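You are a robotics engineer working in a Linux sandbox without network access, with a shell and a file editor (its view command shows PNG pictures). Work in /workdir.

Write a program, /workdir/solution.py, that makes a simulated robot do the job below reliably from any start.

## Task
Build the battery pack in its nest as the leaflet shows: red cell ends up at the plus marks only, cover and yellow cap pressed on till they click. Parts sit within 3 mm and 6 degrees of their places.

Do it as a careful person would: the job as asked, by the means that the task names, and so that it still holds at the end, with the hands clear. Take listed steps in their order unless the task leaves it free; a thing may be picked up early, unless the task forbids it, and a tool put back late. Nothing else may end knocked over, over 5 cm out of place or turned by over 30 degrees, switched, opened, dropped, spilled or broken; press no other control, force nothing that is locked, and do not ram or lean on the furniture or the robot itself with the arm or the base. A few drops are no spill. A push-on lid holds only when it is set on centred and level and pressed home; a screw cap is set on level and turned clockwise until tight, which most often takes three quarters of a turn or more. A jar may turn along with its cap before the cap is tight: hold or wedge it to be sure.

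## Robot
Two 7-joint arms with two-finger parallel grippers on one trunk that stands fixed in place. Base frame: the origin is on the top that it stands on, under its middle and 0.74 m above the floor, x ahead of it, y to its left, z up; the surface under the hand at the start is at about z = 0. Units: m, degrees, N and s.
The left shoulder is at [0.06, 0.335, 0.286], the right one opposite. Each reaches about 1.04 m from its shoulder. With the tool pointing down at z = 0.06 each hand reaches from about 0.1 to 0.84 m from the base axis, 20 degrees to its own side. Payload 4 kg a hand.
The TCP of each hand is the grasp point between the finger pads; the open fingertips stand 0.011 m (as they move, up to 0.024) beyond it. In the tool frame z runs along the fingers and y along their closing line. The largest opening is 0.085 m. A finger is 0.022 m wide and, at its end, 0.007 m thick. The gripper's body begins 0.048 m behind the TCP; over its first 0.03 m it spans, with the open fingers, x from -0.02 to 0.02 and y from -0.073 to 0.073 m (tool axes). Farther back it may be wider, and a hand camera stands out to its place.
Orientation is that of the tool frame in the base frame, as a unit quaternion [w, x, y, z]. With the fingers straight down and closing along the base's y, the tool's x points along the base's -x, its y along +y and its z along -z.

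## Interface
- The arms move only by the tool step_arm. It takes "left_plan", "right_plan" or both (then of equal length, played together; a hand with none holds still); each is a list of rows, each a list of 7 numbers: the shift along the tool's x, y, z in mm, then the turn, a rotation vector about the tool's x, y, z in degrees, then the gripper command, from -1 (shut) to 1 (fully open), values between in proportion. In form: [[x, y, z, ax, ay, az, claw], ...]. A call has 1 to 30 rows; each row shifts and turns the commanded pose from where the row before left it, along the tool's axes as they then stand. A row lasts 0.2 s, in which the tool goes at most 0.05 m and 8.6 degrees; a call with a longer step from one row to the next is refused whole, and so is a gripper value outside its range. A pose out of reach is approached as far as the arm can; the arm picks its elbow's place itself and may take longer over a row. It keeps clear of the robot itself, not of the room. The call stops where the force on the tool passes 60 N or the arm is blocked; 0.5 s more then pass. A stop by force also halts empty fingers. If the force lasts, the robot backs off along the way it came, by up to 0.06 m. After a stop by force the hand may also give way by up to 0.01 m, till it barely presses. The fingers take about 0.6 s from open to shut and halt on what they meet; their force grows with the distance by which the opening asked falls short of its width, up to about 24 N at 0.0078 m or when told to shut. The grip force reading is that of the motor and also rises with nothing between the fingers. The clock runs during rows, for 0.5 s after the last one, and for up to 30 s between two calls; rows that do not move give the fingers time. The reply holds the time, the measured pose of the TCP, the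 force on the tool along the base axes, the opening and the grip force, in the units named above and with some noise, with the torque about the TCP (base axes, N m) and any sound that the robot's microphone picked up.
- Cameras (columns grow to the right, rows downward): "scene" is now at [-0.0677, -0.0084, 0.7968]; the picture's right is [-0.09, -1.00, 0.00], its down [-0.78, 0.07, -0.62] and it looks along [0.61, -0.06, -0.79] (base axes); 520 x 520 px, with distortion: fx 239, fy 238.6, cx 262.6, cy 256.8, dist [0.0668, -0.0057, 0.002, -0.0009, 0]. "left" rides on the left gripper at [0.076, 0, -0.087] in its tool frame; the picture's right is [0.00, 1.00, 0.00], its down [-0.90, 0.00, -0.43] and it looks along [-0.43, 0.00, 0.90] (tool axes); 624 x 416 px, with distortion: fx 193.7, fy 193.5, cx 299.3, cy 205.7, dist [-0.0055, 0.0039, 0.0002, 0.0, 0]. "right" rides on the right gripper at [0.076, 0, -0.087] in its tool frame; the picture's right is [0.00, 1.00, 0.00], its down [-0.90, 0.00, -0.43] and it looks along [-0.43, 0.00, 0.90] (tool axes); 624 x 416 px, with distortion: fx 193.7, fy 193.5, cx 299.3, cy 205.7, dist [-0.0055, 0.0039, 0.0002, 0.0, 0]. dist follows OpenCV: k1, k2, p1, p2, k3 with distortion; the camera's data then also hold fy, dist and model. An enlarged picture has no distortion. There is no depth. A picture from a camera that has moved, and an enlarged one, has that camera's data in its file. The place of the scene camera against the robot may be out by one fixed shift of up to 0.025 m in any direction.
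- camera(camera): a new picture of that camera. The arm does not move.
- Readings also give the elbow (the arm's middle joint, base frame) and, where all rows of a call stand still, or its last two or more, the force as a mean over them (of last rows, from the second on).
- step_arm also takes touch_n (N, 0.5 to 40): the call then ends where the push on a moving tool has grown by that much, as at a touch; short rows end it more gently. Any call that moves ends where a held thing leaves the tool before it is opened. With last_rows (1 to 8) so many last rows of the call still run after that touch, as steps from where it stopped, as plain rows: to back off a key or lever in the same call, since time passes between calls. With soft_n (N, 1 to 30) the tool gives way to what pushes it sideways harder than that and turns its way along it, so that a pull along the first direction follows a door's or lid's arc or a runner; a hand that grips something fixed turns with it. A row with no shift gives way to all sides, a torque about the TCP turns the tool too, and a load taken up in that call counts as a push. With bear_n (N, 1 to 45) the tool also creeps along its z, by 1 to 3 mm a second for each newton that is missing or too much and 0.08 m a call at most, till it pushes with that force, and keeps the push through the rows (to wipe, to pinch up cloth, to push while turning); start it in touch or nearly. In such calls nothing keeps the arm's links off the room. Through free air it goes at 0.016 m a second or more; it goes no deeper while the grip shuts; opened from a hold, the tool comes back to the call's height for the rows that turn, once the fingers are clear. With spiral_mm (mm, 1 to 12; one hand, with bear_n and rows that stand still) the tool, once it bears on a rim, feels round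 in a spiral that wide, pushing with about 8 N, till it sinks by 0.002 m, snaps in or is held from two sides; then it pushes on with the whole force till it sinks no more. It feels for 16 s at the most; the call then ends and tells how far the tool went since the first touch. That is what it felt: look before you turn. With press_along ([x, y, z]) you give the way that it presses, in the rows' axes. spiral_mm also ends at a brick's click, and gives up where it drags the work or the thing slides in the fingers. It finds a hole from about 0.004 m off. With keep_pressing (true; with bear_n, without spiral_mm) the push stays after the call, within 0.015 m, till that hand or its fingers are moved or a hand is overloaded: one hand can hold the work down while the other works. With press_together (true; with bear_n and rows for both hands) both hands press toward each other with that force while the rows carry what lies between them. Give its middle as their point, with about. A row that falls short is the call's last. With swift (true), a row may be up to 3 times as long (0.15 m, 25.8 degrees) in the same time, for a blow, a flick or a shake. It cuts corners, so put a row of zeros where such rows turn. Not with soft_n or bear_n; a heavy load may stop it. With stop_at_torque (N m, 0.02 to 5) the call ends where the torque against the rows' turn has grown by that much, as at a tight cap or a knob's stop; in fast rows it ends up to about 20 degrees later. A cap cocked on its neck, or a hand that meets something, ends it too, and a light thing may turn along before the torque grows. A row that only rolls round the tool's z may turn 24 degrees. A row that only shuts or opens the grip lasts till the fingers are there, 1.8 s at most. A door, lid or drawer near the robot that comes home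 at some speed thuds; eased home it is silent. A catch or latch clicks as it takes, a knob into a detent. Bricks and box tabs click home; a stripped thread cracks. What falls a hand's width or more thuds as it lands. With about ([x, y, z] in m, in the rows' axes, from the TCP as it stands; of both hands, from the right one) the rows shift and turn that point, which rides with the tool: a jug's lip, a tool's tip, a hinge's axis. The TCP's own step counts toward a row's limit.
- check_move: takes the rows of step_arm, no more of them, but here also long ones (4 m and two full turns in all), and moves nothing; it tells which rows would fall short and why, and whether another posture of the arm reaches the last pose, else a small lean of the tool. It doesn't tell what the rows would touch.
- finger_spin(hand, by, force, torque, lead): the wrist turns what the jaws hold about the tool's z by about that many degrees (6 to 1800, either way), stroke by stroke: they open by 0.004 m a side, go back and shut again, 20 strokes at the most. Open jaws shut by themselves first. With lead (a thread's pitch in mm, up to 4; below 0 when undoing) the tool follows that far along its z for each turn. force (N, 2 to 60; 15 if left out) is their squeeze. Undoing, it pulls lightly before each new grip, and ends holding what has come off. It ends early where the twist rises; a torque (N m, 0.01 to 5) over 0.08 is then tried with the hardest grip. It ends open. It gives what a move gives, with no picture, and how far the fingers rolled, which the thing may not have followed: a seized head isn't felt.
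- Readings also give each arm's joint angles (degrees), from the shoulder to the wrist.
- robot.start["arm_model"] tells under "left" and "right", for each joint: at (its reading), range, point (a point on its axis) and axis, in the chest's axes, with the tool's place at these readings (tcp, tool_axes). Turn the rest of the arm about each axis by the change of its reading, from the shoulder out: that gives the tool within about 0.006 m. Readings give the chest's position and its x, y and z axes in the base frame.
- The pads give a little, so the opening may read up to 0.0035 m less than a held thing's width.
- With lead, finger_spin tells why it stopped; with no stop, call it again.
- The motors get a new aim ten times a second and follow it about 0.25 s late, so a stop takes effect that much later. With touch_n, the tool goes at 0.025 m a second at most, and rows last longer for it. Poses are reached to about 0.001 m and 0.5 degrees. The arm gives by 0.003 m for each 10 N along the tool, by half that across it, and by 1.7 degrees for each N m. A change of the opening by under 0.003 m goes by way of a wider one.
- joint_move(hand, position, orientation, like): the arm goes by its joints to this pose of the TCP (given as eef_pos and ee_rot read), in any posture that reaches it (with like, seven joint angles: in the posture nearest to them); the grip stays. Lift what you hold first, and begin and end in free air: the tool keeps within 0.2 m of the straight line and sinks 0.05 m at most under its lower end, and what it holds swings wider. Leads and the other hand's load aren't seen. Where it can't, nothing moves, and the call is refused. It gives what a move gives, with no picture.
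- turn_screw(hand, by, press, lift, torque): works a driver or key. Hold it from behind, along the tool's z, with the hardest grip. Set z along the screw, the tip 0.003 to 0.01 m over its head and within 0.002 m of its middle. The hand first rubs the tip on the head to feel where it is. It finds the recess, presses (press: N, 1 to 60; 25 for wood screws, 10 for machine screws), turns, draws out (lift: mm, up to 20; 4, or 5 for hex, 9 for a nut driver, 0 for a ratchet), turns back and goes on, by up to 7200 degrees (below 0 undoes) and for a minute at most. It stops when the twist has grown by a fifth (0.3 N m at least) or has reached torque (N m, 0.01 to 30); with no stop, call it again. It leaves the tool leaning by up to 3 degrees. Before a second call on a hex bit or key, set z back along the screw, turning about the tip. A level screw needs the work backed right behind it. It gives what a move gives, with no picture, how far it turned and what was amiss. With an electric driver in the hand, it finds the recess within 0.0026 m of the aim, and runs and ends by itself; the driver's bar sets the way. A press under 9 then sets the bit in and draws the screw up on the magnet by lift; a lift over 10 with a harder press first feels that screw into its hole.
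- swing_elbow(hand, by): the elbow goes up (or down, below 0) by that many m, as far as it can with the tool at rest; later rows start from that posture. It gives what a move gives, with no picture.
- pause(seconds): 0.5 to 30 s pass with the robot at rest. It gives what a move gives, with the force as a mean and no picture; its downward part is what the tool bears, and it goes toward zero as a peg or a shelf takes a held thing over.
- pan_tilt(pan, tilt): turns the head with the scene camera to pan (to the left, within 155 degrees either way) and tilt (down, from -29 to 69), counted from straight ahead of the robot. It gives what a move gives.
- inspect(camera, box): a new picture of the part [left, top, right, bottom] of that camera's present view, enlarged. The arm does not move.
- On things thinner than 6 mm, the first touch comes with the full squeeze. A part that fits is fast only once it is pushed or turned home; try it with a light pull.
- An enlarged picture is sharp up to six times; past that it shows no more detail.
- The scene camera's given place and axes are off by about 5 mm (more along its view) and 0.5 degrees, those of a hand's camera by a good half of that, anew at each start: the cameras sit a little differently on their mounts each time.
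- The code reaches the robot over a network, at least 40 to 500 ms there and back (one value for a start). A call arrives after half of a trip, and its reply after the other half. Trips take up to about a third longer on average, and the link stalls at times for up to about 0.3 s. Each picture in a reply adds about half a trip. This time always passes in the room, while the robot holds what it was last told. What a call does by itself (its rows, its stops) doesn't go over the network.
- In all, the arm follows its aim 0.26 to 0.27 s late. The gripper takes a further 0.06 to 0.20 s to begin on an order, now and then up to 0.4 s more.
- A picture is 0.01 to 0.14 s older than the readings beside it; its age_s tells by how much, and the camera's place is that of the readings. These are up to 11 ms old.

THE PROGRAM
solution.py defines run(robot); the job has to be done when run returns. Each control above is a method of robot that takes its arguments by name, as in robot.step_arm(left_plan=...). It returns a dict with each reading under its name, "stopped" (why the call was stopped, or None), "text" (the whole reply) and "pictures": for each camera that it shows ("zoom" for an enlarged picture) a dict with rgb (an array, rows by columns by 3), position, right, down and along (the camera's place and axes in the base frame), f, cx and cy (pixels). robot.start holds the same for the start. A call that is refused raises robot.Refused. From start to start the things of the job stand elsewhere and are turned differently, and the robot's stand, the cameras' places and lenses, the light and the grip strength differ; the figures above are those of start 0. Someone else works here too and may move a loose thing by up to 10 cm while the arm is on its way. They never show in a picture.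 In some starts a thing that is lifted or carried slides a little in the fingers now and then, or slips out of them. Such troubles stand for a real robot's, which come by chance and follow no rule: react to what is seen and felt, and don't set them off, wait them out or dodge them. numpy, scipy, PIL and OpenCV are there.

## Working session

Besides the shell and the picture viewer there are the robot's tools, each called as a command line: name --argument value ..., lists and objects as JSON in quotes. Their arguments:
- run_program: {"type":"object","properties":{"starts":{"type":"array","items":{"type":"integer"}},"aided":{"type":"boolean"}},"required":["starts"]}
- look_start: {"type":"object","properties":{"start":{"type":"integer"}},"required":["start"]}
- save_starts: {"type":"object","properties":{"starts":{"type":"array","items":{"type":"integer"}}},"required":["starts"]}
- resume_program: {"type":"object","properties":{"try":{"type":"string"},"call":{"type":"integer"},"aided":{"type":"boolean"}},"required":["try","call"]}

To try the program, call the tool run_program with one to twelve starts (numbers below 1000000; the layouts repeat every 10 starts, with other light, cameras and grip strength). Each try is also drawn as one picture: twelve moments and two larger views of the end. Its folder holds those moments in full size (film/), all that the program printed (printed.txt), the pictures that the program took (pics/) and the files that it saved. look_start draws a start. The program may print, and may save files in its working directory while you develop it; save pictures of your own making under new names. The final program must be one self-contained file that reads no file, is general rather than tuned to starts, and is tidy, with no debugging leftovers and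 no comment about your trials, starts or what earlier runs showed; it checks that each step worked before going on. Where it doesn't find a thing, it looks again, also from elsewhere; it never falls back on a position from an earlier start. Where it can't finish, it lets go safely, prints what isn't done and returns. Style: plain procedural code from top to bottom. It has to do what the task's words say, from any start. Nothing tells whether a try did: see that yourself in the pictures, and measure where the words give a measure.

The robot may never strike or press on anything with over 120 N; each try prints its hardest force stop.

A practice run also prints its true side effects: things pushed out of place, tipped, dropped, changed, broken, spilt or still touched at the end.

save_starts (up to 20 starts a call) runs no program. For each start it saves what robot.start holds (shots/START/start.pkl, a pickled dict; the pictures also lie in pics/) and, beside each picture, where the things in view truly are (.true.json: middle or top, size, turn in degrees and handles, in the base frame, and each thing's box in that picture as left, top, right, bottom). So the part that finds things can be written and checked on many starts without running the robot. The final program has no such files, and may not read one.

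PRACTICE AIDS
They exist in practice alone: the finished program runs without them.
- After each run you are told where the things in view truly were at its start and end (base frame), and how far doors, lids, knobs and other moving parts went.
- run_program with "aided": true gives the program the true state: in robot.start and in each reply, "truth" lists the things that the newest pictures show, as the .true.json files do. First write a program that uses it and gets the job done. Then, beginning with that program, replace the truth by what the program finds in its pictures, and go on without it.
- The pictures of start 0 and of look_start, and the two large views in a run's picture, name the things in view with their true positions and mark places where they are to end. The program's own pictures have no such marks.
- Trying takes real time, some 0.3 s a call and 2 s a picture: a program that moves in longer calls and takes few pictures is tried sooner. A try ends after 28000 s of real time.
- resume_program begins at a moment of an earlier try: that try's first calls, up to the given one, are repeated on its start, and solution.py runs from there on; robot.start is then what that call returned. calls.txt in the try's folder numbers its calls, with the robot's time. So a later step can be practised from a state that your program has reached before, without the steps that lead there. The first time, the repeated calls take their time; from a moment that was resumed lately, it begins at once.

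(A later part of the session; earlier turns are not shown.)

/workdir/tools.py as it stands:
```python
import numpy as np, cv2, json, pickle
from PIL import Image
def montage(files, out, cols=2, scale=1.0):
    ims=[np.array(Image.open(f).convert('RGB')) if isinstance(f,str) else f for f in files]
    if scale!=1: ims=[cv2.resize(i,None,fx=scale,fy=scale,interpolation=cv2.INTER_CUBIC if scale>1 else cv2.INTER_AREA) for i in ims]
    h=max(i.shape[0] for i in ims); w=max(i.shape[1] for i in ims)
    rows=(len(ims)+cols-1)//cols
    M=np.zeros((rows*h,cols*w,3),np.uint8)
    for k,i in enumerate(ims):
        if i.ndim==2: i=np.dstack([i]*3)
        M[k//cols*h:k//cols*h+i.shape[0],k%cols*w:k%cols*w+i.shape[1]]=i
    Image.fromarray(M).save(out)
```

View /workdir/tmp/m.png

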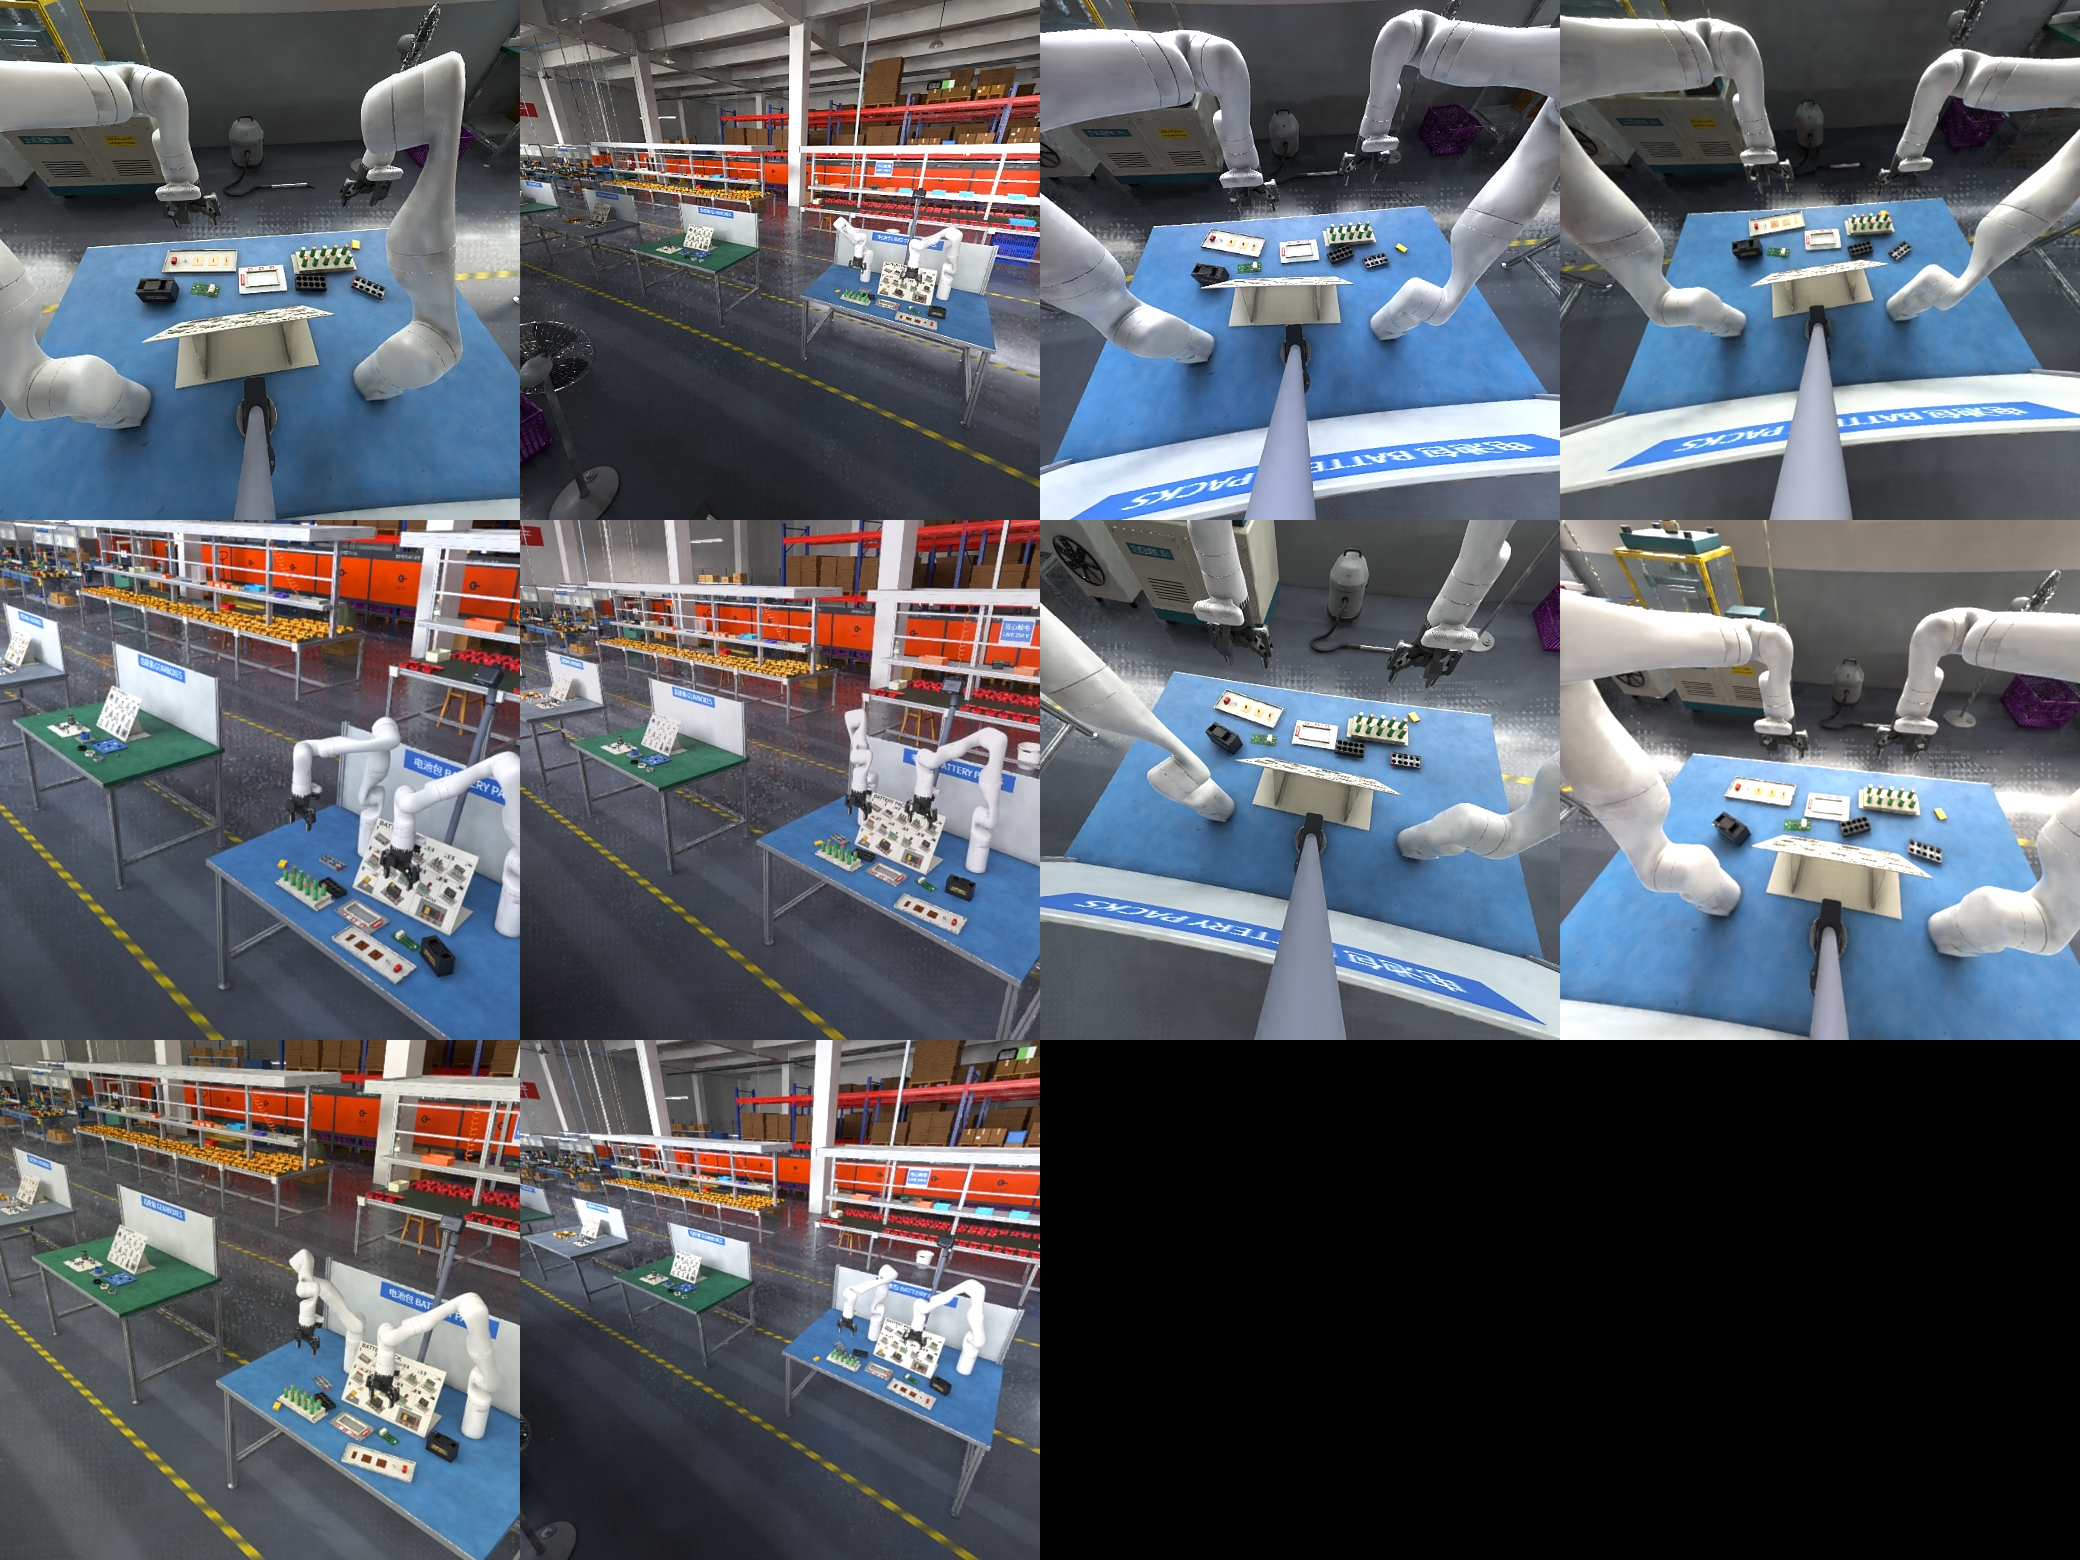

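```bash
cd /workdir; cat > base.py <<'E'
import numpy as np, cv2, pickle
from scipy.spatial.transform import Rotation as Rot
from PIL import Image
DOWN = np.array([[-1.,0,0],[0,1,0],[0,0,-1]])
S = {}
def rz(d): return Rot.from_euler('z', d, degrees=True).as_matrix()
def ry(d): return Rot.from_euler('y', d, degrees=True).as_matrix()
def rx(d): return Rot.from_euler('x', d, degrees=True).as_matrix()
def pose(hand):
    r=S['r']; q=r[hand+'_ee_rot']
    return np.array(r[hand+'_eef_pos']), Rot.from_quat([q[1],q[2],q[3],q[0]]).as_matrix()
def rows_to(p0,R0,p1,R1,g,step=0.04,ang=8):
    rv=Rot.from_matrix(R0.T@R1).as_rotvec()
    n=int(max(1,np.ceil(np.linalg.norm(p1-p0)/step),np.ceil(np.degrees(np.linalg.norm(rv))/ang)))
    rows=[];R=R0
    for i in range(n):
        rows.append([*(R.T@(p1-p0)/n*1000),*np.degrees(rv/n),g])
        R=R@Rot.from_rotvec(rv/n).as_matrix()
    return [[float(v) for v in r] for r in rows]
def go(robot,hand,p,R,g,step=0.04,**kw):
    p0,R0=pose(hand)
    rows=rows_to(p0,R0,np.array(p,float),R,g,step)
    while rows:
        r=robot.step_arm(**{hand+'_plan':rows[:30]},**kw); rows=rows[30:]; S['r']=r
        if r['stopped']: print('STOP',r['stopped']); break
    p2,R2=pose(hand)
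    print(hand,'->',np.round(p,4),'err',np.round((p2-p)*1000,1),np.round(np.degrees(Rot.from_matrix(R2@R.T).as_rotvec()),2),'F',r[hand+'_wrist_force'],'w',r[hand+'_gripper_width'],r[hand+'_joint angles'],r['clock'])
    return r
def save(name,pic):
    Image.fromarray(pic['rgb']).save(name+'.png'); pickle.dump(pic,open(name+'.pkl','wb'))
E
cat base.py > solution.py; cat >> solution.py <<'E'
def run(robot):
    S['r']=robot.start
    print(robot.start.get('truth'))
    r=go(robot,'left',[0.50,0.0,0.25],ry(65)@DOWN,1)
    print(r['text'], r.keys(), r['pictures'].keys())
    r=robot.camera(camera='left'); save('a',r['pictures']['left'])
    print(r['text'], r.keys())
    r=robot.inspect(camera='left',box=[150,50,450,300]); save('b',r['pictures']['zoom']); print(r['text']); print({k:v for k,v in r['pictures']['zoom'].items() if k!='rgb'}, r['pictures']['zoom']['rgb'].shape)
    r=robot.inspect(camera='left',box=[250,150,350,220]); save('c',r['pictures']['zoom']); print({k:v for k,v in r['pictures']['zoom'].items() if k!='rgb'}, r['pictures']['zoom']['rgb'].shape)
E
```

```text
(no output)
```

run_program --starts '[0]' --aided true

```text
start 0: the program ran to its end; ended at 4 s after 4 calls; force stops 0; side effects: none; picture: runs/002_start0/film.png
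truly, at the start (base frame, m): pack shell middle [0.387, -0.227, 0.012], turned 84.0 degrees; pack cell middle [0.462, -0.216, 0.039], turned 90.0 degrees; pack cell middle [0.462, -0.3, 0.039], turned 90.0 degrees; pack cell middle [0.462, -0.258, 0.039], turned 90.0 degrees; pack cell middle [0.462, -0.342, 0.039], turned 90.0 degrees; pack cell middle [0.462, -0.384, 0.039], turned 90.0 degrees; pack cell middle [0.508, -0.258, 0.039], turned 90.0 degrees; pack cell middle [0.508, -0.216, 0.039], turned 90.0 degrees; pack cell middle [0.508, -0.3, 0.039], turned 90.0 degrees; pack cell middle [0.508, -0.342, 0.039], turned 90.0 degrees; pack cell middle [0.508, -0.384, 0.039], turned 90.0 degrees; cell frame middle [0.355, -0.433, 0.008], turned 55.0 degrees; narrow bus plate middle [0.524, 0.086, 0.012], turned 86.0 degrees; wide bus plate middle [0.528, 0.138, 0.012], turned 86.0 degrees; wide bus plate middle [0.532, 0.198, 0.012], turned 86.0 degrees; protection board middle [0.4, 0.163, 0.011], turned 76.0 degrees
truly, at the end (base frame, m): pack shell middle [0.387, -0.227, 0.012], turned 84.0 degrees; pack cell middle [0.462, -0.216, 0.039], turned 90.0 degrees; pack cell middle [0.462, -0.3, 0.039], turned 90.0 degrees; pack cell middle [0.462, -0.258, 0.039], turned 90.0 degrees; pack cell middle [0.462, -0.342, 0.039], turned 90.0 degrees; pack cell middle [0.462, -0.384, 0.039], turned 90.0 degrees; pack cell middle [0.508, -0.258, 0.039], turned 90.0 degrees; pack cell middle [0.508, -0.216, 0.039], turned 90.0 degrees; pack cell middle [0.508, -0.3, 0.039], turned 90.0 degrees; pack cell middle [0.508, -0.342, 0.039], turned 90.0 degrees; pack cell middle [0.508, -0.384, 0.039], turned 90.0 degrees; cell frame middle [0.355, -0.433, 0.008], turned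 55.0 degrees; narrow bus plate middle [0.524, 0.086, 0.012], turned 86.0 degrees; wide bus plate middle [0.528, 0.138, 0.012], turned 86.0 degrees; wide bus plate middle [0.532, 0.198, 0.012], turned 86.0 degrees; protection board middle [0.4, 0.163, 0.011], turned 76.0 degrees
 0.012], 'size': [0.039, 0.045, 0.016], 'yaw': 86.0, 'tilt': 0, 'foot_top_z': [0.004, 0.02]}, {'name': 'protection board', 'centre': [0.4, 0.163, 0.011], 'size': [0.104, 0.049, 0.022], 'yaw': 76.0, 'tilt': 0, 'foot_top_z': [0.0, 0.022]}]
left -> [0.5  0.   0.25] err [-28.   61.7  21.8] [ -0.22 -29.94  -0.13] F [-1.2, 0.0, 0.1] w 0.0855 [16.6, 54.8, -26.2, 39.7, 0.5, 117.5, 142.4] 2.0
clock: 2.0
left_eef_pos: [0.472, 0.0617, 0.2718]
left_ee_rot: [-0.301, 0.002, 0.953, -0.001]
left_wrist_force: [-1.2, 0.0, 0.1]
left_ft_torque: [0.03, 0.02, -0.01]
left_gripper_width: 0.0855
left_finger_force: 0.0
left_joint angles: [16.6, 54.8, -26.2, 39.7, 0.5, 117.5, 142.4]
left_elbow: [0.3916, 0.239, 0.5339]
left hand out of reach, approached as far as the arm can: row 6 (row 6: joint 6 at its end (1 is at the shoulder); short by 0.018 m and 7.0 degrees)
right_eef_pos: [0.543, -0.3852, 0.2462]
right_ee_rot: [0.001, -0.001, 1.0, 0.0]
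right_wrist_force: [0.1, 0.3, 0.4]
right_ft_torque: [0.0, 0.02, 0.02]
right_gripper_width: 0.0851
right_finger_force: 0.1
right_joint angles: [25.5, 33.6, 54.2, 84.2, -27.6, 76.1, -149.3]
right_elbow: [0.2775, -0.2343, 0.6339]
left joints allow a turn about the tool's z of: [40.0, -320.0]
chest position: [-0.0001, -0.0, 0.2857]
chest axes: [[1.0, 0.0, 0.0], [0.0, 1.0, 0.0], [0.0, 0.0, 1.0]]
head pan, tilt: [-5.2, 52.0] dict_keys(['stopped', 'text', 'clock', 'left_eef_pos', 'left_ee_rot', 'left_wrist_force', 'left_ft_torque', 'left_gripper_width', 'left_finger_force', 'left_joint angles', 'left_elbow', 'left hand out of reach, approached as far as the arm can', 'right_eef_pos', 'right_ee_rot', 'right_wrist_force', 'right_ft_torque', 'right_gripper_width', 'right_finger_force', 'right_joint angles', 'right_elbow', "left joints allow a turn about the tool's z of", 'chest position', 'chest axes', 'head pan, tilt', 'truth', 'pictures']) dict_keys([])
taken dict_keys(['stopped', 'text', 'taken', 'truth', 'pictures'])
1.65 times; it has an f, cx and cy of its own
{'position': array([0.4584, 0.0621, 0.3866]), 'right': array([ 0.0035,  1.    , -0.0034]), 'down': array([ 0.9859, -0.004 , -0.167 ]), 'along': array([-0.167 , -0.0028, -0.9859]), 'f': 319.6, 'cx': 310.8, 'cy': 257.8, 'age_s': 0.086} (414, 624, 3)
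{'position': array([0.4584, 0.0621, 0.3866]), 'right': array([ 0.0035,  1.    , -0.0035]), 'down': array([ 0.9859, -0.0041, -0.167 ]), 'along': array([-0.167 , -0.0029, -0.9859]), 'f': 1143.1, 'cx': 307.8, 'cy': 329.5, 'age_s': 0.082} (414, 624, 3)
```

```bash
cd /workdir; cat base.py > solution.py; cat >> solution.py <<'E'
def run(robot):
    S['r']=robot.start
    r=go(robot,'left',[0.48,0.05,0.25],rz(90)@DOWN,1)
    r=go(robot,'left',[0.48,0.02,0.25],rz(179)@DOWN,1)
    r=robot.camera(camera='left'); save('a0',r['pictures']['left'])
    r=go(robot,'left',[0.45,0.0,0.17],ry(25)@rz(179)@DOWN,1)
    r=robot.camera(camera='left'); save('a',r['pictures']['left'])
    k=0
    for y in (20,110,200):
      for x in (170,300):
        r=robot.inspect(camera='left',box=[x,y,x+150,y+100]); save('b%d'%k,r['pictures']['zoom']); k+=1
E
```

```text
(no output)
```

run_program --starts '[0]'

```text
start 0: the program ran to its end; ended at 12 s after 11 calls; force stops 0; side effects: none; picture: runs/003_start0/film.png
truly, at the start (base frame, m): pack shell middle [0.387, -0.227, 0.012], turned 84.0 degrees; pack cell middle [0.462, -0.216, 0.039], turned 90.0 degrees; pack cell middle [0.462, -0.3, 0.039], turned 90.0 degrees; pack cell middle [0.462, -0.258, 0.039], turned 90.0 degrees; pack cell middle [0.462, -0.342, 0.039], turned 90.0 degrees; pack cell middle [0.462, -0.384, 0.039], turned 90.0 degrees; pack cell middle [0.508, -0.258, 0.039], turned 90.0 degrees; pack cell middle [0.508, -0.216, 0.039], turned 90.0 degrees; pack cell middle [0.508, -0.3, 0.039], turned 90.0 degrees; pack cell middle [0.508, -0.342, 0.039], turned 90.0 degrees; pack cell middle [0.508, -0.384, 0.039], turned 90.0 degrees; cell frame middle [0.355, -0.433, 0.008], turned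 55.0 degrees; narrow bus plate middle [0.524, 0.086, 0.012], turned 86.0 degrees; wide bus plate middle [0.528, 0.138, 0.012], turned 86.0 degrees; wide bus plate middle [0.532, 0.198, 0.012], turned 86.0 degrees; protection board middle [0.4, 0.163, 0.011], turned 76.0 degrees
truly, at the end (base frame, m): pack shell middle [0.387, -0.227, 0.012], turned 84.0 degrees; pack cell middle [0.462, -0.216, 0.039], turned 90.0 degrees; pack cell middle [0.462, -0.3, 0.039], turned 90.0 degrees; pack cell middle [0.462, -0.258, 0.039], turned 90.0 degrees; pack cell middle [0.462, -0.342, 0.039], turned 90.0 degrees; pack cell middle [0.462, -0.384, 0.039], turned 90.0 degrees; pack cell middle [0.508, -0.258, 0.039], turned 90.0 degrees; pack cell middle [0.508, -0.216, 0.039], turned 90.0 degrees; pack cell middle [0.508, -0.3, 0.039], turned 90.0 degrees; pack cell middle [0.508, -0.342, 0.039], turned 90.0 degrees; pack cell middle [0.508, -0.384, 0.039], turned 90.0 degrees; cell frame middle [0.355, -0.433, 0.008], turned 55.0 degrees; narrow bus plate middle [0.524, 0.086, 0.012], turned 86.0 degrees; wide bus plate middle [0.528, 0.138, 0.012], turned 86.0 degrees; wide bus plate middle [0.532, 0.198, 0.012], turned 86.0 degrees; protection board middle [0.4, 0.163, 0.011], turned 76.0 degrees
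left -> [0.48 0.05 0.25] err [ 0.  -0.1 -0.8] [0.   0.16 0.16] F [-1.0, 0.0, 0.2] w 0.0855 [22.7, 30.7, -18.2, 77.7, 9.5, 73.3, 48.6] 3.1
left -> [0.48 0.02 0.25] err [0.1 0.2 0.7] [-0.23  0.   -0.15] F [0.3, -0.3, -0.2] w 0.0855 [37.4, 31.3, 2.0, 74.5, -1.2, 74.2, -34.1] 6.2
left -> [0.45 0.   0.17] err [-0.2 -0.3  0.8] [-0.05 -0.29 -0.16] F [0.8, -0.3, -0.7] w 0.0855 [31.3, 49.6, -2.4, 60.3, -11.3, 91.1, -30.2] 8.3
```

```bash
cd /workdir; ls runs/003_start0 runs/003_start0/*/; cat runs/003_start0/calls.txt | cut -c1-200; python3 -c "
from tools import *
d='runs/003_start0/'
montage([d+'a0.png',d+'a.png']+[d+'b%d.png'%k for k in range(6)],'tmp/m.png',2)"
```

```text
runs/003_start0:
a.pkl
a.png
a0.pkl
a0.png
b0.pkl
b0.png
b1.pkl
b1.png
b2.pkl
b2.png
b3.pkl
b3.png
b4.pkl
b4.png
b5.pkl
b5.png
calls.txt
film
film.png
pics
printed.txt
solution.py

runs/003_start0/film/:
00_0s.png
01_0s.png
02_6s.png
03_6s.png
04_6s.png
05_6s.png
06_12s.png
07_12s.png
08_12s.png
09_12s.png
10_12s.png
11_12s.png

runs/003_start0/pics/:
000_left.json
000_left.png
000_right.json
000_right.png
000_scene.json
000_scene.png
004_left.json
004_left.png
006_left.json
006_left.png
007_zoom.json
007_zoom.png
008_zoom.json
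008_zoom.png
009_zoom.json
009_zoom.png
010_zoom.json
010_zoom.png
011_zoom.json
011_zoom.png
012_zoom.json
012_zoom.png
1 3.1 s step_arm
2 6.2 s step_arm
3 6.5 s camera
4 8.3 s step_arm
5 8.5 s camera
6 9.0 s inspect
7 9.5 s inspect
8 10.0 s inspect
9 10.5 s inspect
10 11.0 s inspect
11 11.5 s inspect
```

View /workdir/tmp/m.png

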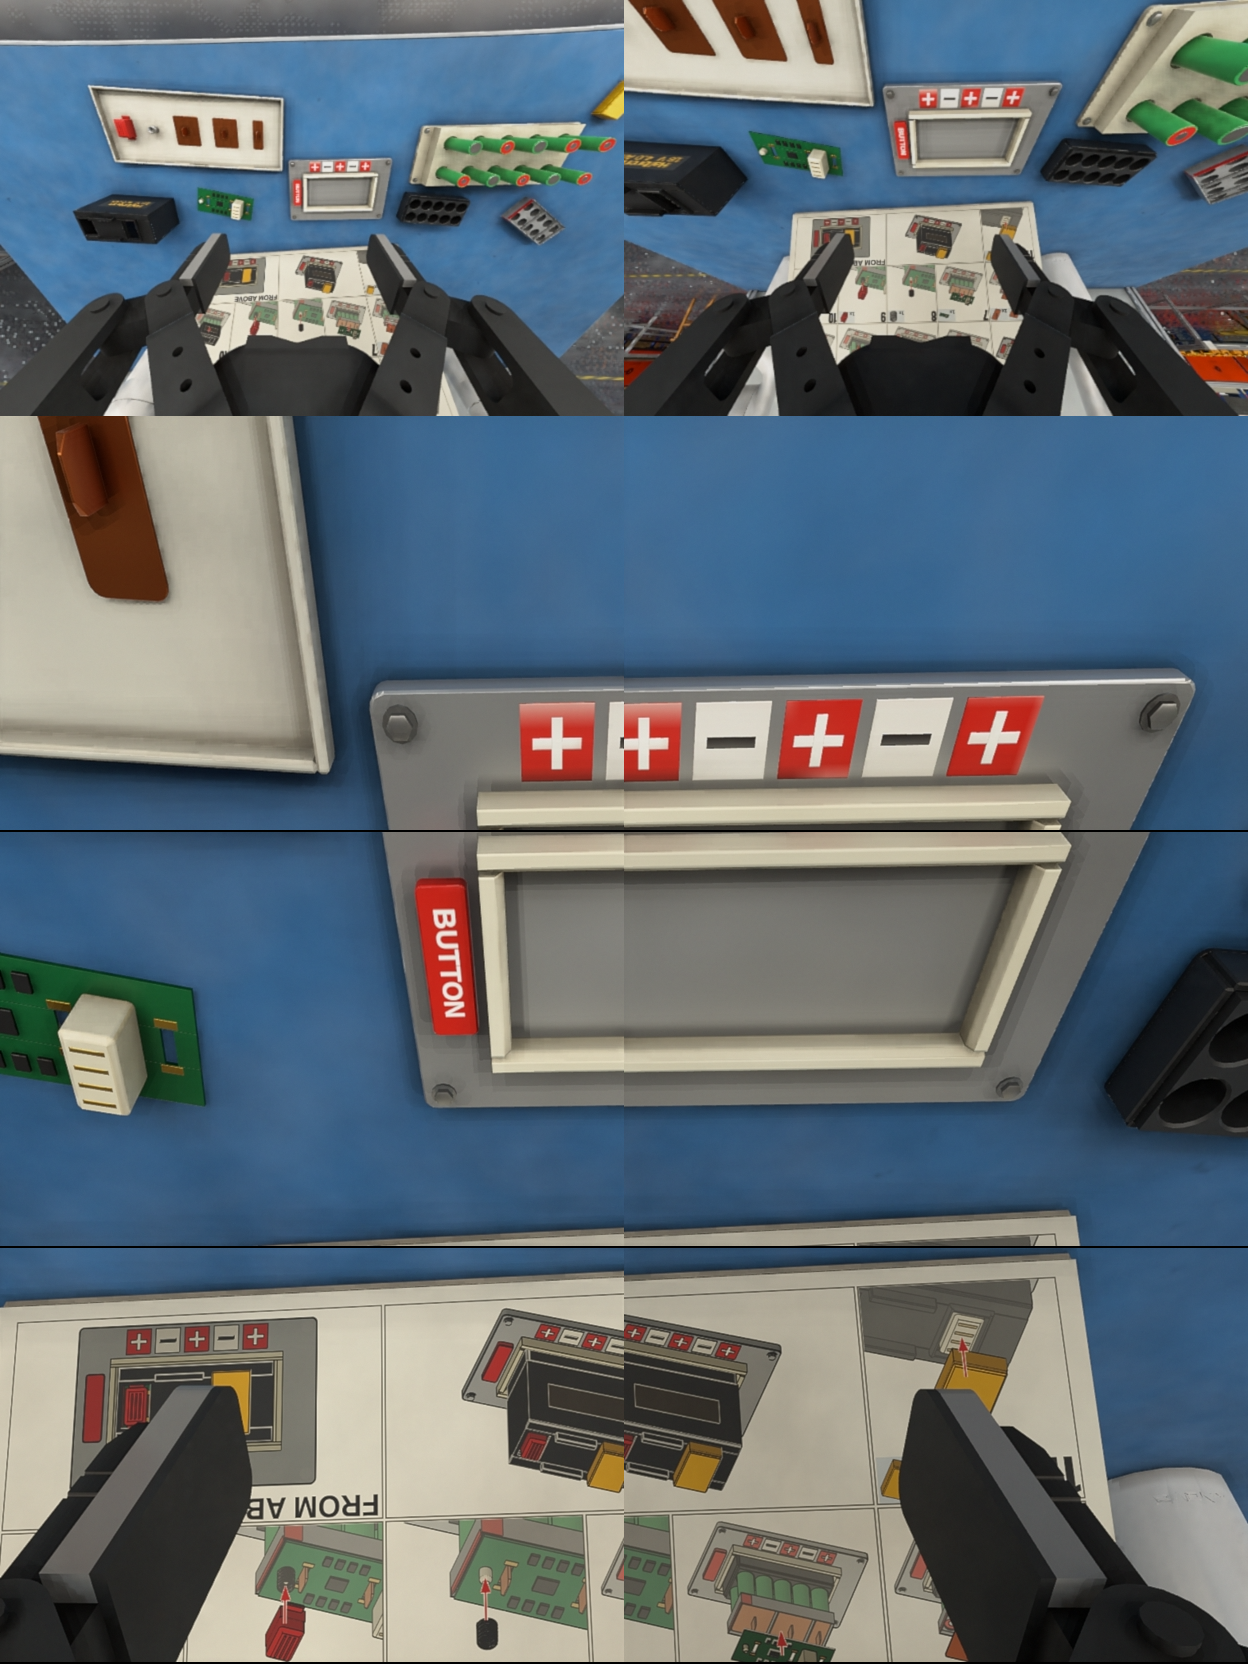

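```bash
cd /workdir; cat >> base.py <<'E'
def proj(pic,P):
    d=np.asarray(P,float)-pic['position']; z=d@pic['along']
    return np.stack([pic['cx']+pic['f']*(d@pic['right'])/z, pic['cy']+pic['f']*(d@pic['down'])/z],-1)
E
cat base.py > solution.py; cat >> solution.py <<'E'
def run(robot):
    S['r']=robot.start
    r=go(robot,'left',[0.48,0.05,0.3],rz(90)@DOWN,1)
    r=go(robot,'left',[0.48,0.02,0.3],rz(179)@DOWN,1)
    r=go(robot,'left',[0.40,0.0,0.30],ry(70)@rz(179)@DOWN,1)
    print(r['text'])
    r=robot.camera(camera='left'); save('a',r['pictures']['left'])
    k=0
    for y in (0,75,150):
      for x in (190,300):
        r=robot.inspect(camera='left',box=[x,y,x+120,y+80]); save('b%d'%k,r['pictures']['zoom']); k+=1
E
```

```text
(no output)
```

run_program --starts '[0]'

```text
start 0: the program ran to its end; ended at 12 s after 10 calls; force stops 0; side effects: none; picture: runs/004_start0/film.png
truly, at the start (base frame, m): pack shell middle [0.387, -0.227, 0.012], turned 84.0 degrees; pack cell middle [0.462, -0.216, 0.039], turned 90.0 degrees; pack cell middle [0.462, -0.3, 0.039], turned 90.0 degrees; pack cell middle [0.462, -0.258, 0.039], turned 90.0 degrees; pack cell middle [0.462, -0.342, 0.039], turned 90.0 degrees; pack cell middle [0.462, -0.384, 0.039], turned 90.0 degrees; pack cell middle [0.508, -0.258, 0.039], turned 90.0 degrees; pack cell middle [0.508, -0.216, 0.039], turned 90.0 degrees; pack cell middle [0.508, -0.3, 0.039], turned 90.0 degrees; pack cell middle [0.508, -0.342, 0.039], turned 90.0 degrees; pack cell middle [0.508, -0.384, 0.039], turned 90.0 degrees; cell frame middle [0.355, -0.433, 0.008], turned 55.0 degrees; narrow bus plate middle [0.524, 0.086, 0.012], turned 86.0 degrees; wide bus plate middle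 [0.528, 0.138, 0.012], turned 86.0 degrees; wide bus plate middle [0.532, 0.198, 0.012], turned 86.0 degrees; protection board middle [0.4, 0.163, 0.011], turned 76.0 degrees
truly, at the end (base frame, m): pack shell middle [0.387, -0.227, 0.012], turned 84.0 degrees; pack cell middle [0.462, -0.216, 0.039], turned 90.0 degrees; pack cell middle [0.462, -0.3, 0.039], turned 90.0 degrees; pack cell middle [0.462, -0.258, 0.039], turned 90.0 degrees; pack cell middle [0.462, -0.342, 0.039], turned 90.0 degrees; pack cell middle [0.462, -0.384, 0.039], turned 90.0 degrees; pack cell middle [0.508, -0.258, 0.039], turned 90.0 degrees; pack cell middle [0.508, -0.216, 0.039], turned 90.0 degrees; pack cell middle [0.508, -0.3, 0.039], turned 90.0 degrees; pack cell middle [0.508, -0.342, 0.039], turned 90.0 degrees; pack cell middle [0.508, -0.384, 0.039], turned 90.0 degrees; cell frame middle [0.355, -0.433, 0.008], turned 55.0 degrees; narrow bus plate middle [0.524, 0.086, 0.012], turned 86.0 degrees; wide bus plate middle [0.528, 0.138, 0.012], turned 86.0 degrees; wide bus plate middle [0.532, 0.198, 0.012], turned 86.0 degrees; protection board middle [0.4, 0.163, 0.011], turned 76.0 degrees
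left -> [0.48 0.05 0.3 ] err [-0.5 -0.2 -0.2] [-0.08  0.24  0.16] F [-1.1, 0.2, -0.2] w 0.0855 [22.3, 29.1, -19.3, 70.9, 9.1, 81.7, 49.1] 3.1
left -> [0.48 0.02 0.3 ] err [ 0.7 -1.   0.5] [ 0.23 -0.12 -0.03] F [0.8, -0.7, 0.4] w 0.0855 [36.5, 30.1, 0.1, 67.1, 0.2, 82.7, -35.4] 6.2
left -> [0.4 0.  0.3] err [42.5 10.5  0.1] [ -0.19 -37.23   0.04] F [-0.5, 0.8, -0.8] w 0.0855 [25.5, 50.7, -14.8, 39.2, -9.0, 117.3, -38.7] 8.2
clock: 8.2
left_eef_pos: [0.4425, 0.0105, 0.3001]
left_ee_rot: [0.004, 0.959, -0.009, -0.282]
left_wrist_force: [-0.5, 0.8, -0.8]
left_ft_torque: [-0.01, -0.04, -0.02]
left_gripper_width: 0.0855
left_finger_force: 0.1
left_joint angles: [25.5, 50.7, -14.8, 39.2, -9.0, 117.3, -38.7]
left_elbow: [0.3543, 0.194, 0.5547]
left hand out of reach, approached as far as the arm can: row 5 (row 5: joint 6 at its end (1 is at the shoulder); short by 0.007 m and 6.0 degrees)
right_eef_pos: [0.543, -0.3851, 0.2462]
right_ee_rot: [0.001, -0.001, 1.0, 0.0]
right_wrist_force: [0.5, -0.4, 0.4]
right_ft_torque: [-0.03, -0.03, -0.02]
right_gripper_width: 0.0851
right_finger_force: 0.0
right_joint angles: [25.5, 33.6, 54.2, 84.2, -27.6, 76.1, -149.3]
right_elbow: [0.2775, -0.2343, 0.6339]
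left joints allow a turn about the tool's z of: [220.0, -140.0]
chest position: [-0.0001, -0.0, 0.2857]
chest axes: [[1.0, 0.0, 0.0], [0.0, 1.0, 0.0], [0.0, 0.0, 1.0]]
head pan, tilt: [-5.2, 52.0]
```

```bash
cd /workdir; python3 -c "
from tools import *
import glob
d=sorted(glob.glob('runs/*'))[-1]+'/'
f=lambda n: np.array(Image.open(d+n))[::-1,::-1]
montage([f('b%d.png'%k) for k in range(5,-1,-1)]+[f('a.png')],'tmp/m.png',2)"
```

```text
(no output)
```

View /workdir/tmp/m.png

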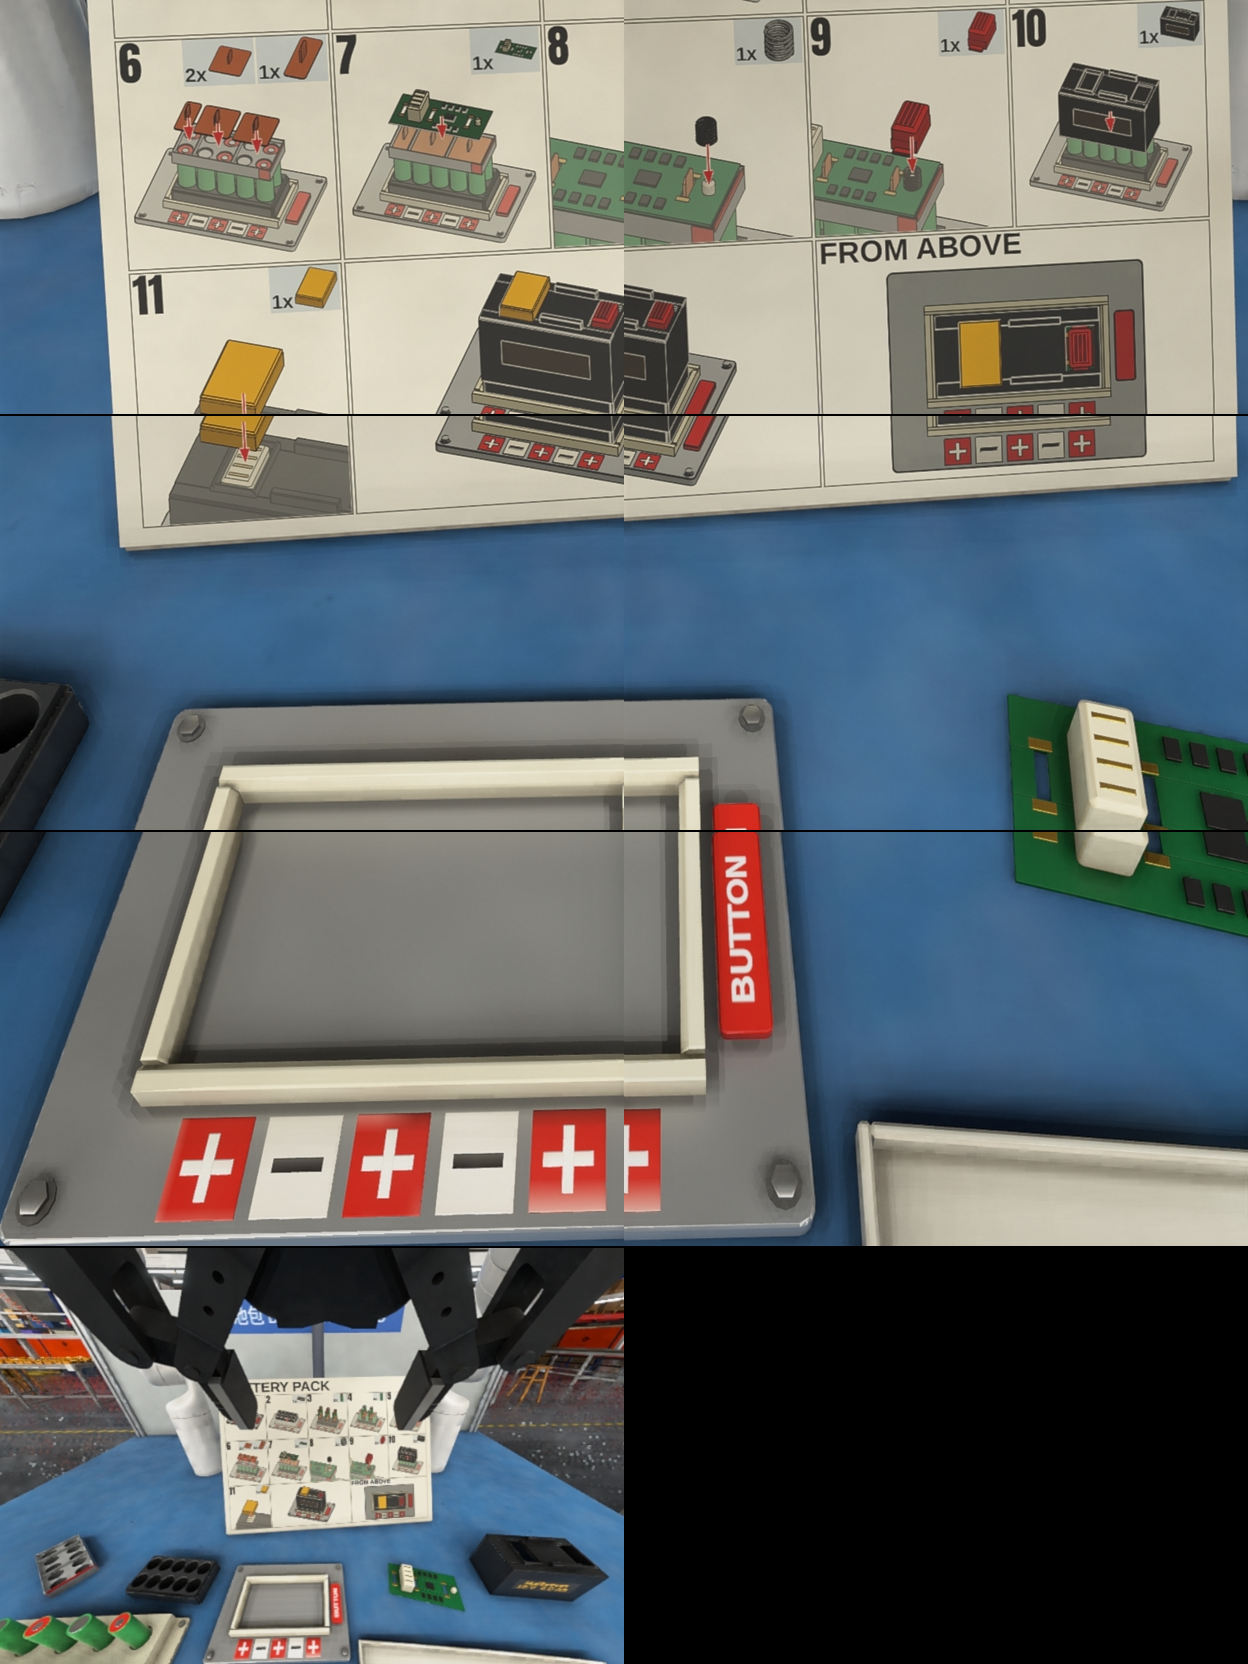

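```bash
cd /workdir; python3 - <<'E'
import pickle,numpy as np
p=pickle.load(open('runs/004_start0/a.pkl','rb'))
def ray(p,u,v): return p['along']+p['right']*(u-p['cx'])/p['f']+p['down']*(v-p['cy'])/p['f']
def hit(p,u,v,z): 
    r=ray(p,u,v); return p['position']+r*(z-p['position'][2])/r[2]
for u,v in [(226,286),(433,275)]:
    print(hit(p,623-u,415-v,0.0))
print(p['position'],ray(p,623-222,415-130))
E
cat base.py > solution.py; cat >> solution.py <<'E'
def run(robot):
    S['r']=robot.start
    r=go(robot,'left',[0.48,0.05,0.3],rz(90)@DOWN,1)
    r=go(robot,'left',[0.48,0.02,0.3],rz(179)@DOWN,1)
    k=0
    for y in (0.06,-0.08):
      r=go(robot,'left',[0.33,y,0.32],ry(30)@rz(179)@DOWN,1)
      r=robot.camera(camera='left'); save('a%d'%k,r['pictures']['left'])
      for v in (110,180,235):
        for x in (200,300):
          r=robot.inspect(camera='left',box=[x,v,x+110,v+73]); save('b%d'%k,r['pictures']['zoom']); k+=1
E
```

```text
[ 0.30019454 -0.18672927  0.        ]
[2.85536750e-01 2.36632383e-01 5.55111512e-17]
[0.5528 0.009  0.3314] [-1.07511451 -0.50865452 -0.16968286]
```

run_program --starts '[0]'

```text
start 0: the program ran to its end; ended at 17 s after 18 calls; force stops 0; side effects: none; picture: runs/005_start0/film.png
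truly, at the start (base frame, m): pack shell middle [0.387, -0.227, 0.012], turned 84.0 degrees; pack cell middle [0.462, -0.216, 0.039], turned 90.0 degrees; pack cell middle [0.462, -0.3, 0.039], turned 90.0 degrees; pack cell middle [0.462, -0.258, 0.039], turned 90.0 degrees; pack cell middle [0.462, -0.342, 0.039], turned 90.0 degrees; pack cell middle [0.462, -0.384, 0.039], turned 90.0 degrees; pack cell middle [0.508, -0.258, 0.039], turned 90.0 degrees; pack cell middle [0.508, -0.216, 0.039], turned 90.0 degrees; pack cell middle [0.508, -0.3, 0.039], turned 90.0 degrees; pack cell middle [0.508, -0.342, 0.039], turned 90.0 degrees; pack cell middle [0.508, -0.384, 0.039], turned 90.0 degrees; cell frame middle [0.355, -0.433, 0.008], turned 55.0 degrees; narrow bus plate middle [0.524, 0.086, 0.012], turned 86.0 degrees; wide bus plate middle [0.528, 0.138, 0.012], turned 86.0 degrees; wide bus plate middle [0.532, 0.198, 0.012], turned 86.0 degrees; protection board middle [0.4, 0.163, 0.011], turned 76.0 degrees
truly, at the end (base frame, m): pack shell middle [0.387, -0.227, 0.012], turned 84.0 degrees; pack cell middle [0.462, -0.216, 0.039], turned 90.0 degrees; pack cell middle [0.462, -0.3, 0.039], turned 90.0 degrees; pack cell middle [0.462, -0.258, 0.039], turned 90.0 degrees; pack cell middle [0.462, -0.342, 0.039], turned 90.0 degrees; pack cell middle [0.462, -0.384, 0.039], turned 90.0 degrees; pack cell middle [0.508, -0.258, 0.039], turned 90.0 degrees; pack cell middle [0.508, -0.216, 0.039], turned 90.0 degrees; pack cell middle [0.508, -0.3, 0.039], turned 90.0 degrees; pack cell middle [0.508, -0.342, 0.039], turned 90.0 degrees; pack cell middle [0.508, -0.384, 0.039], turned 90.0 degrees; cell frame middle [0.355, -0.433, 0.008], turned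 55.0 degrees; narrow bus plate middle [0.524, 0.086, 0.012], turned 86.0 degrees; wide bus plate middle [0.528, 0.138, 0.012], turned 86.0 degrees; wide bus plate middle [0.532, 0.198, 0.012], turned 86.0 degrees; protection board middle [0.4, 0.163, 0.011], turned 76.0 degrees
left -> [0.48 0.05 0.3 ] err [-0.5 -0.2 -0.2] [-0.08  0.24  0.16] F [-1.1, 0.2, -0.2] w 0.0855 [22.3, 29.1, -19.3, 70.9, 9.1, 81.7, 49.1] 3.1
left -> [0.48 0.02 0.3 ] err [ 0.7 -1.   0.5] [ 0.23 -0.12 -0.03] F [0.8, -0.7, 0.4] w 0.0855 [36.5, 30.1, 0.1, 67.1, 0.2, 82.7, -35.4] 6.2
left -> [0.33 0.06 0.32] err [-1.1 -0.1  0.4] [-0.13 -0.34 -0.15] F [-0.5, 0.8, -0.8] w 0.0855 [29.7, 27.7, -4.5, 75.2, -14.4, 101.9, -32.8] 8.0
left -> [ 0.33 -0.08  0.32] err [1.9 2.1 0.2] [-0.21  0.13 -0.01] F [0.0, -0.2, 0.4] w 0.0855 [41.0, 41.3, -6.0, 51.7, -18.3, 107.8, -47.6] 13.8
```

```bash
cd /workdir; python3 -c "
from tools import *
import glob
d=sorted(glob.glob('runs/*'))[-1]+'/'
f=lambda n: np.array(Image.open(d+n))[::-1,::-1]
montage([f('b%d.png'%k) for k in (5,4,11,10,3,2,9,8,1,0,7,6)]+[f('a0.png'),f('a6.png')],'tmp/m.png',4,0.8)"
```

```text
(no output)
```

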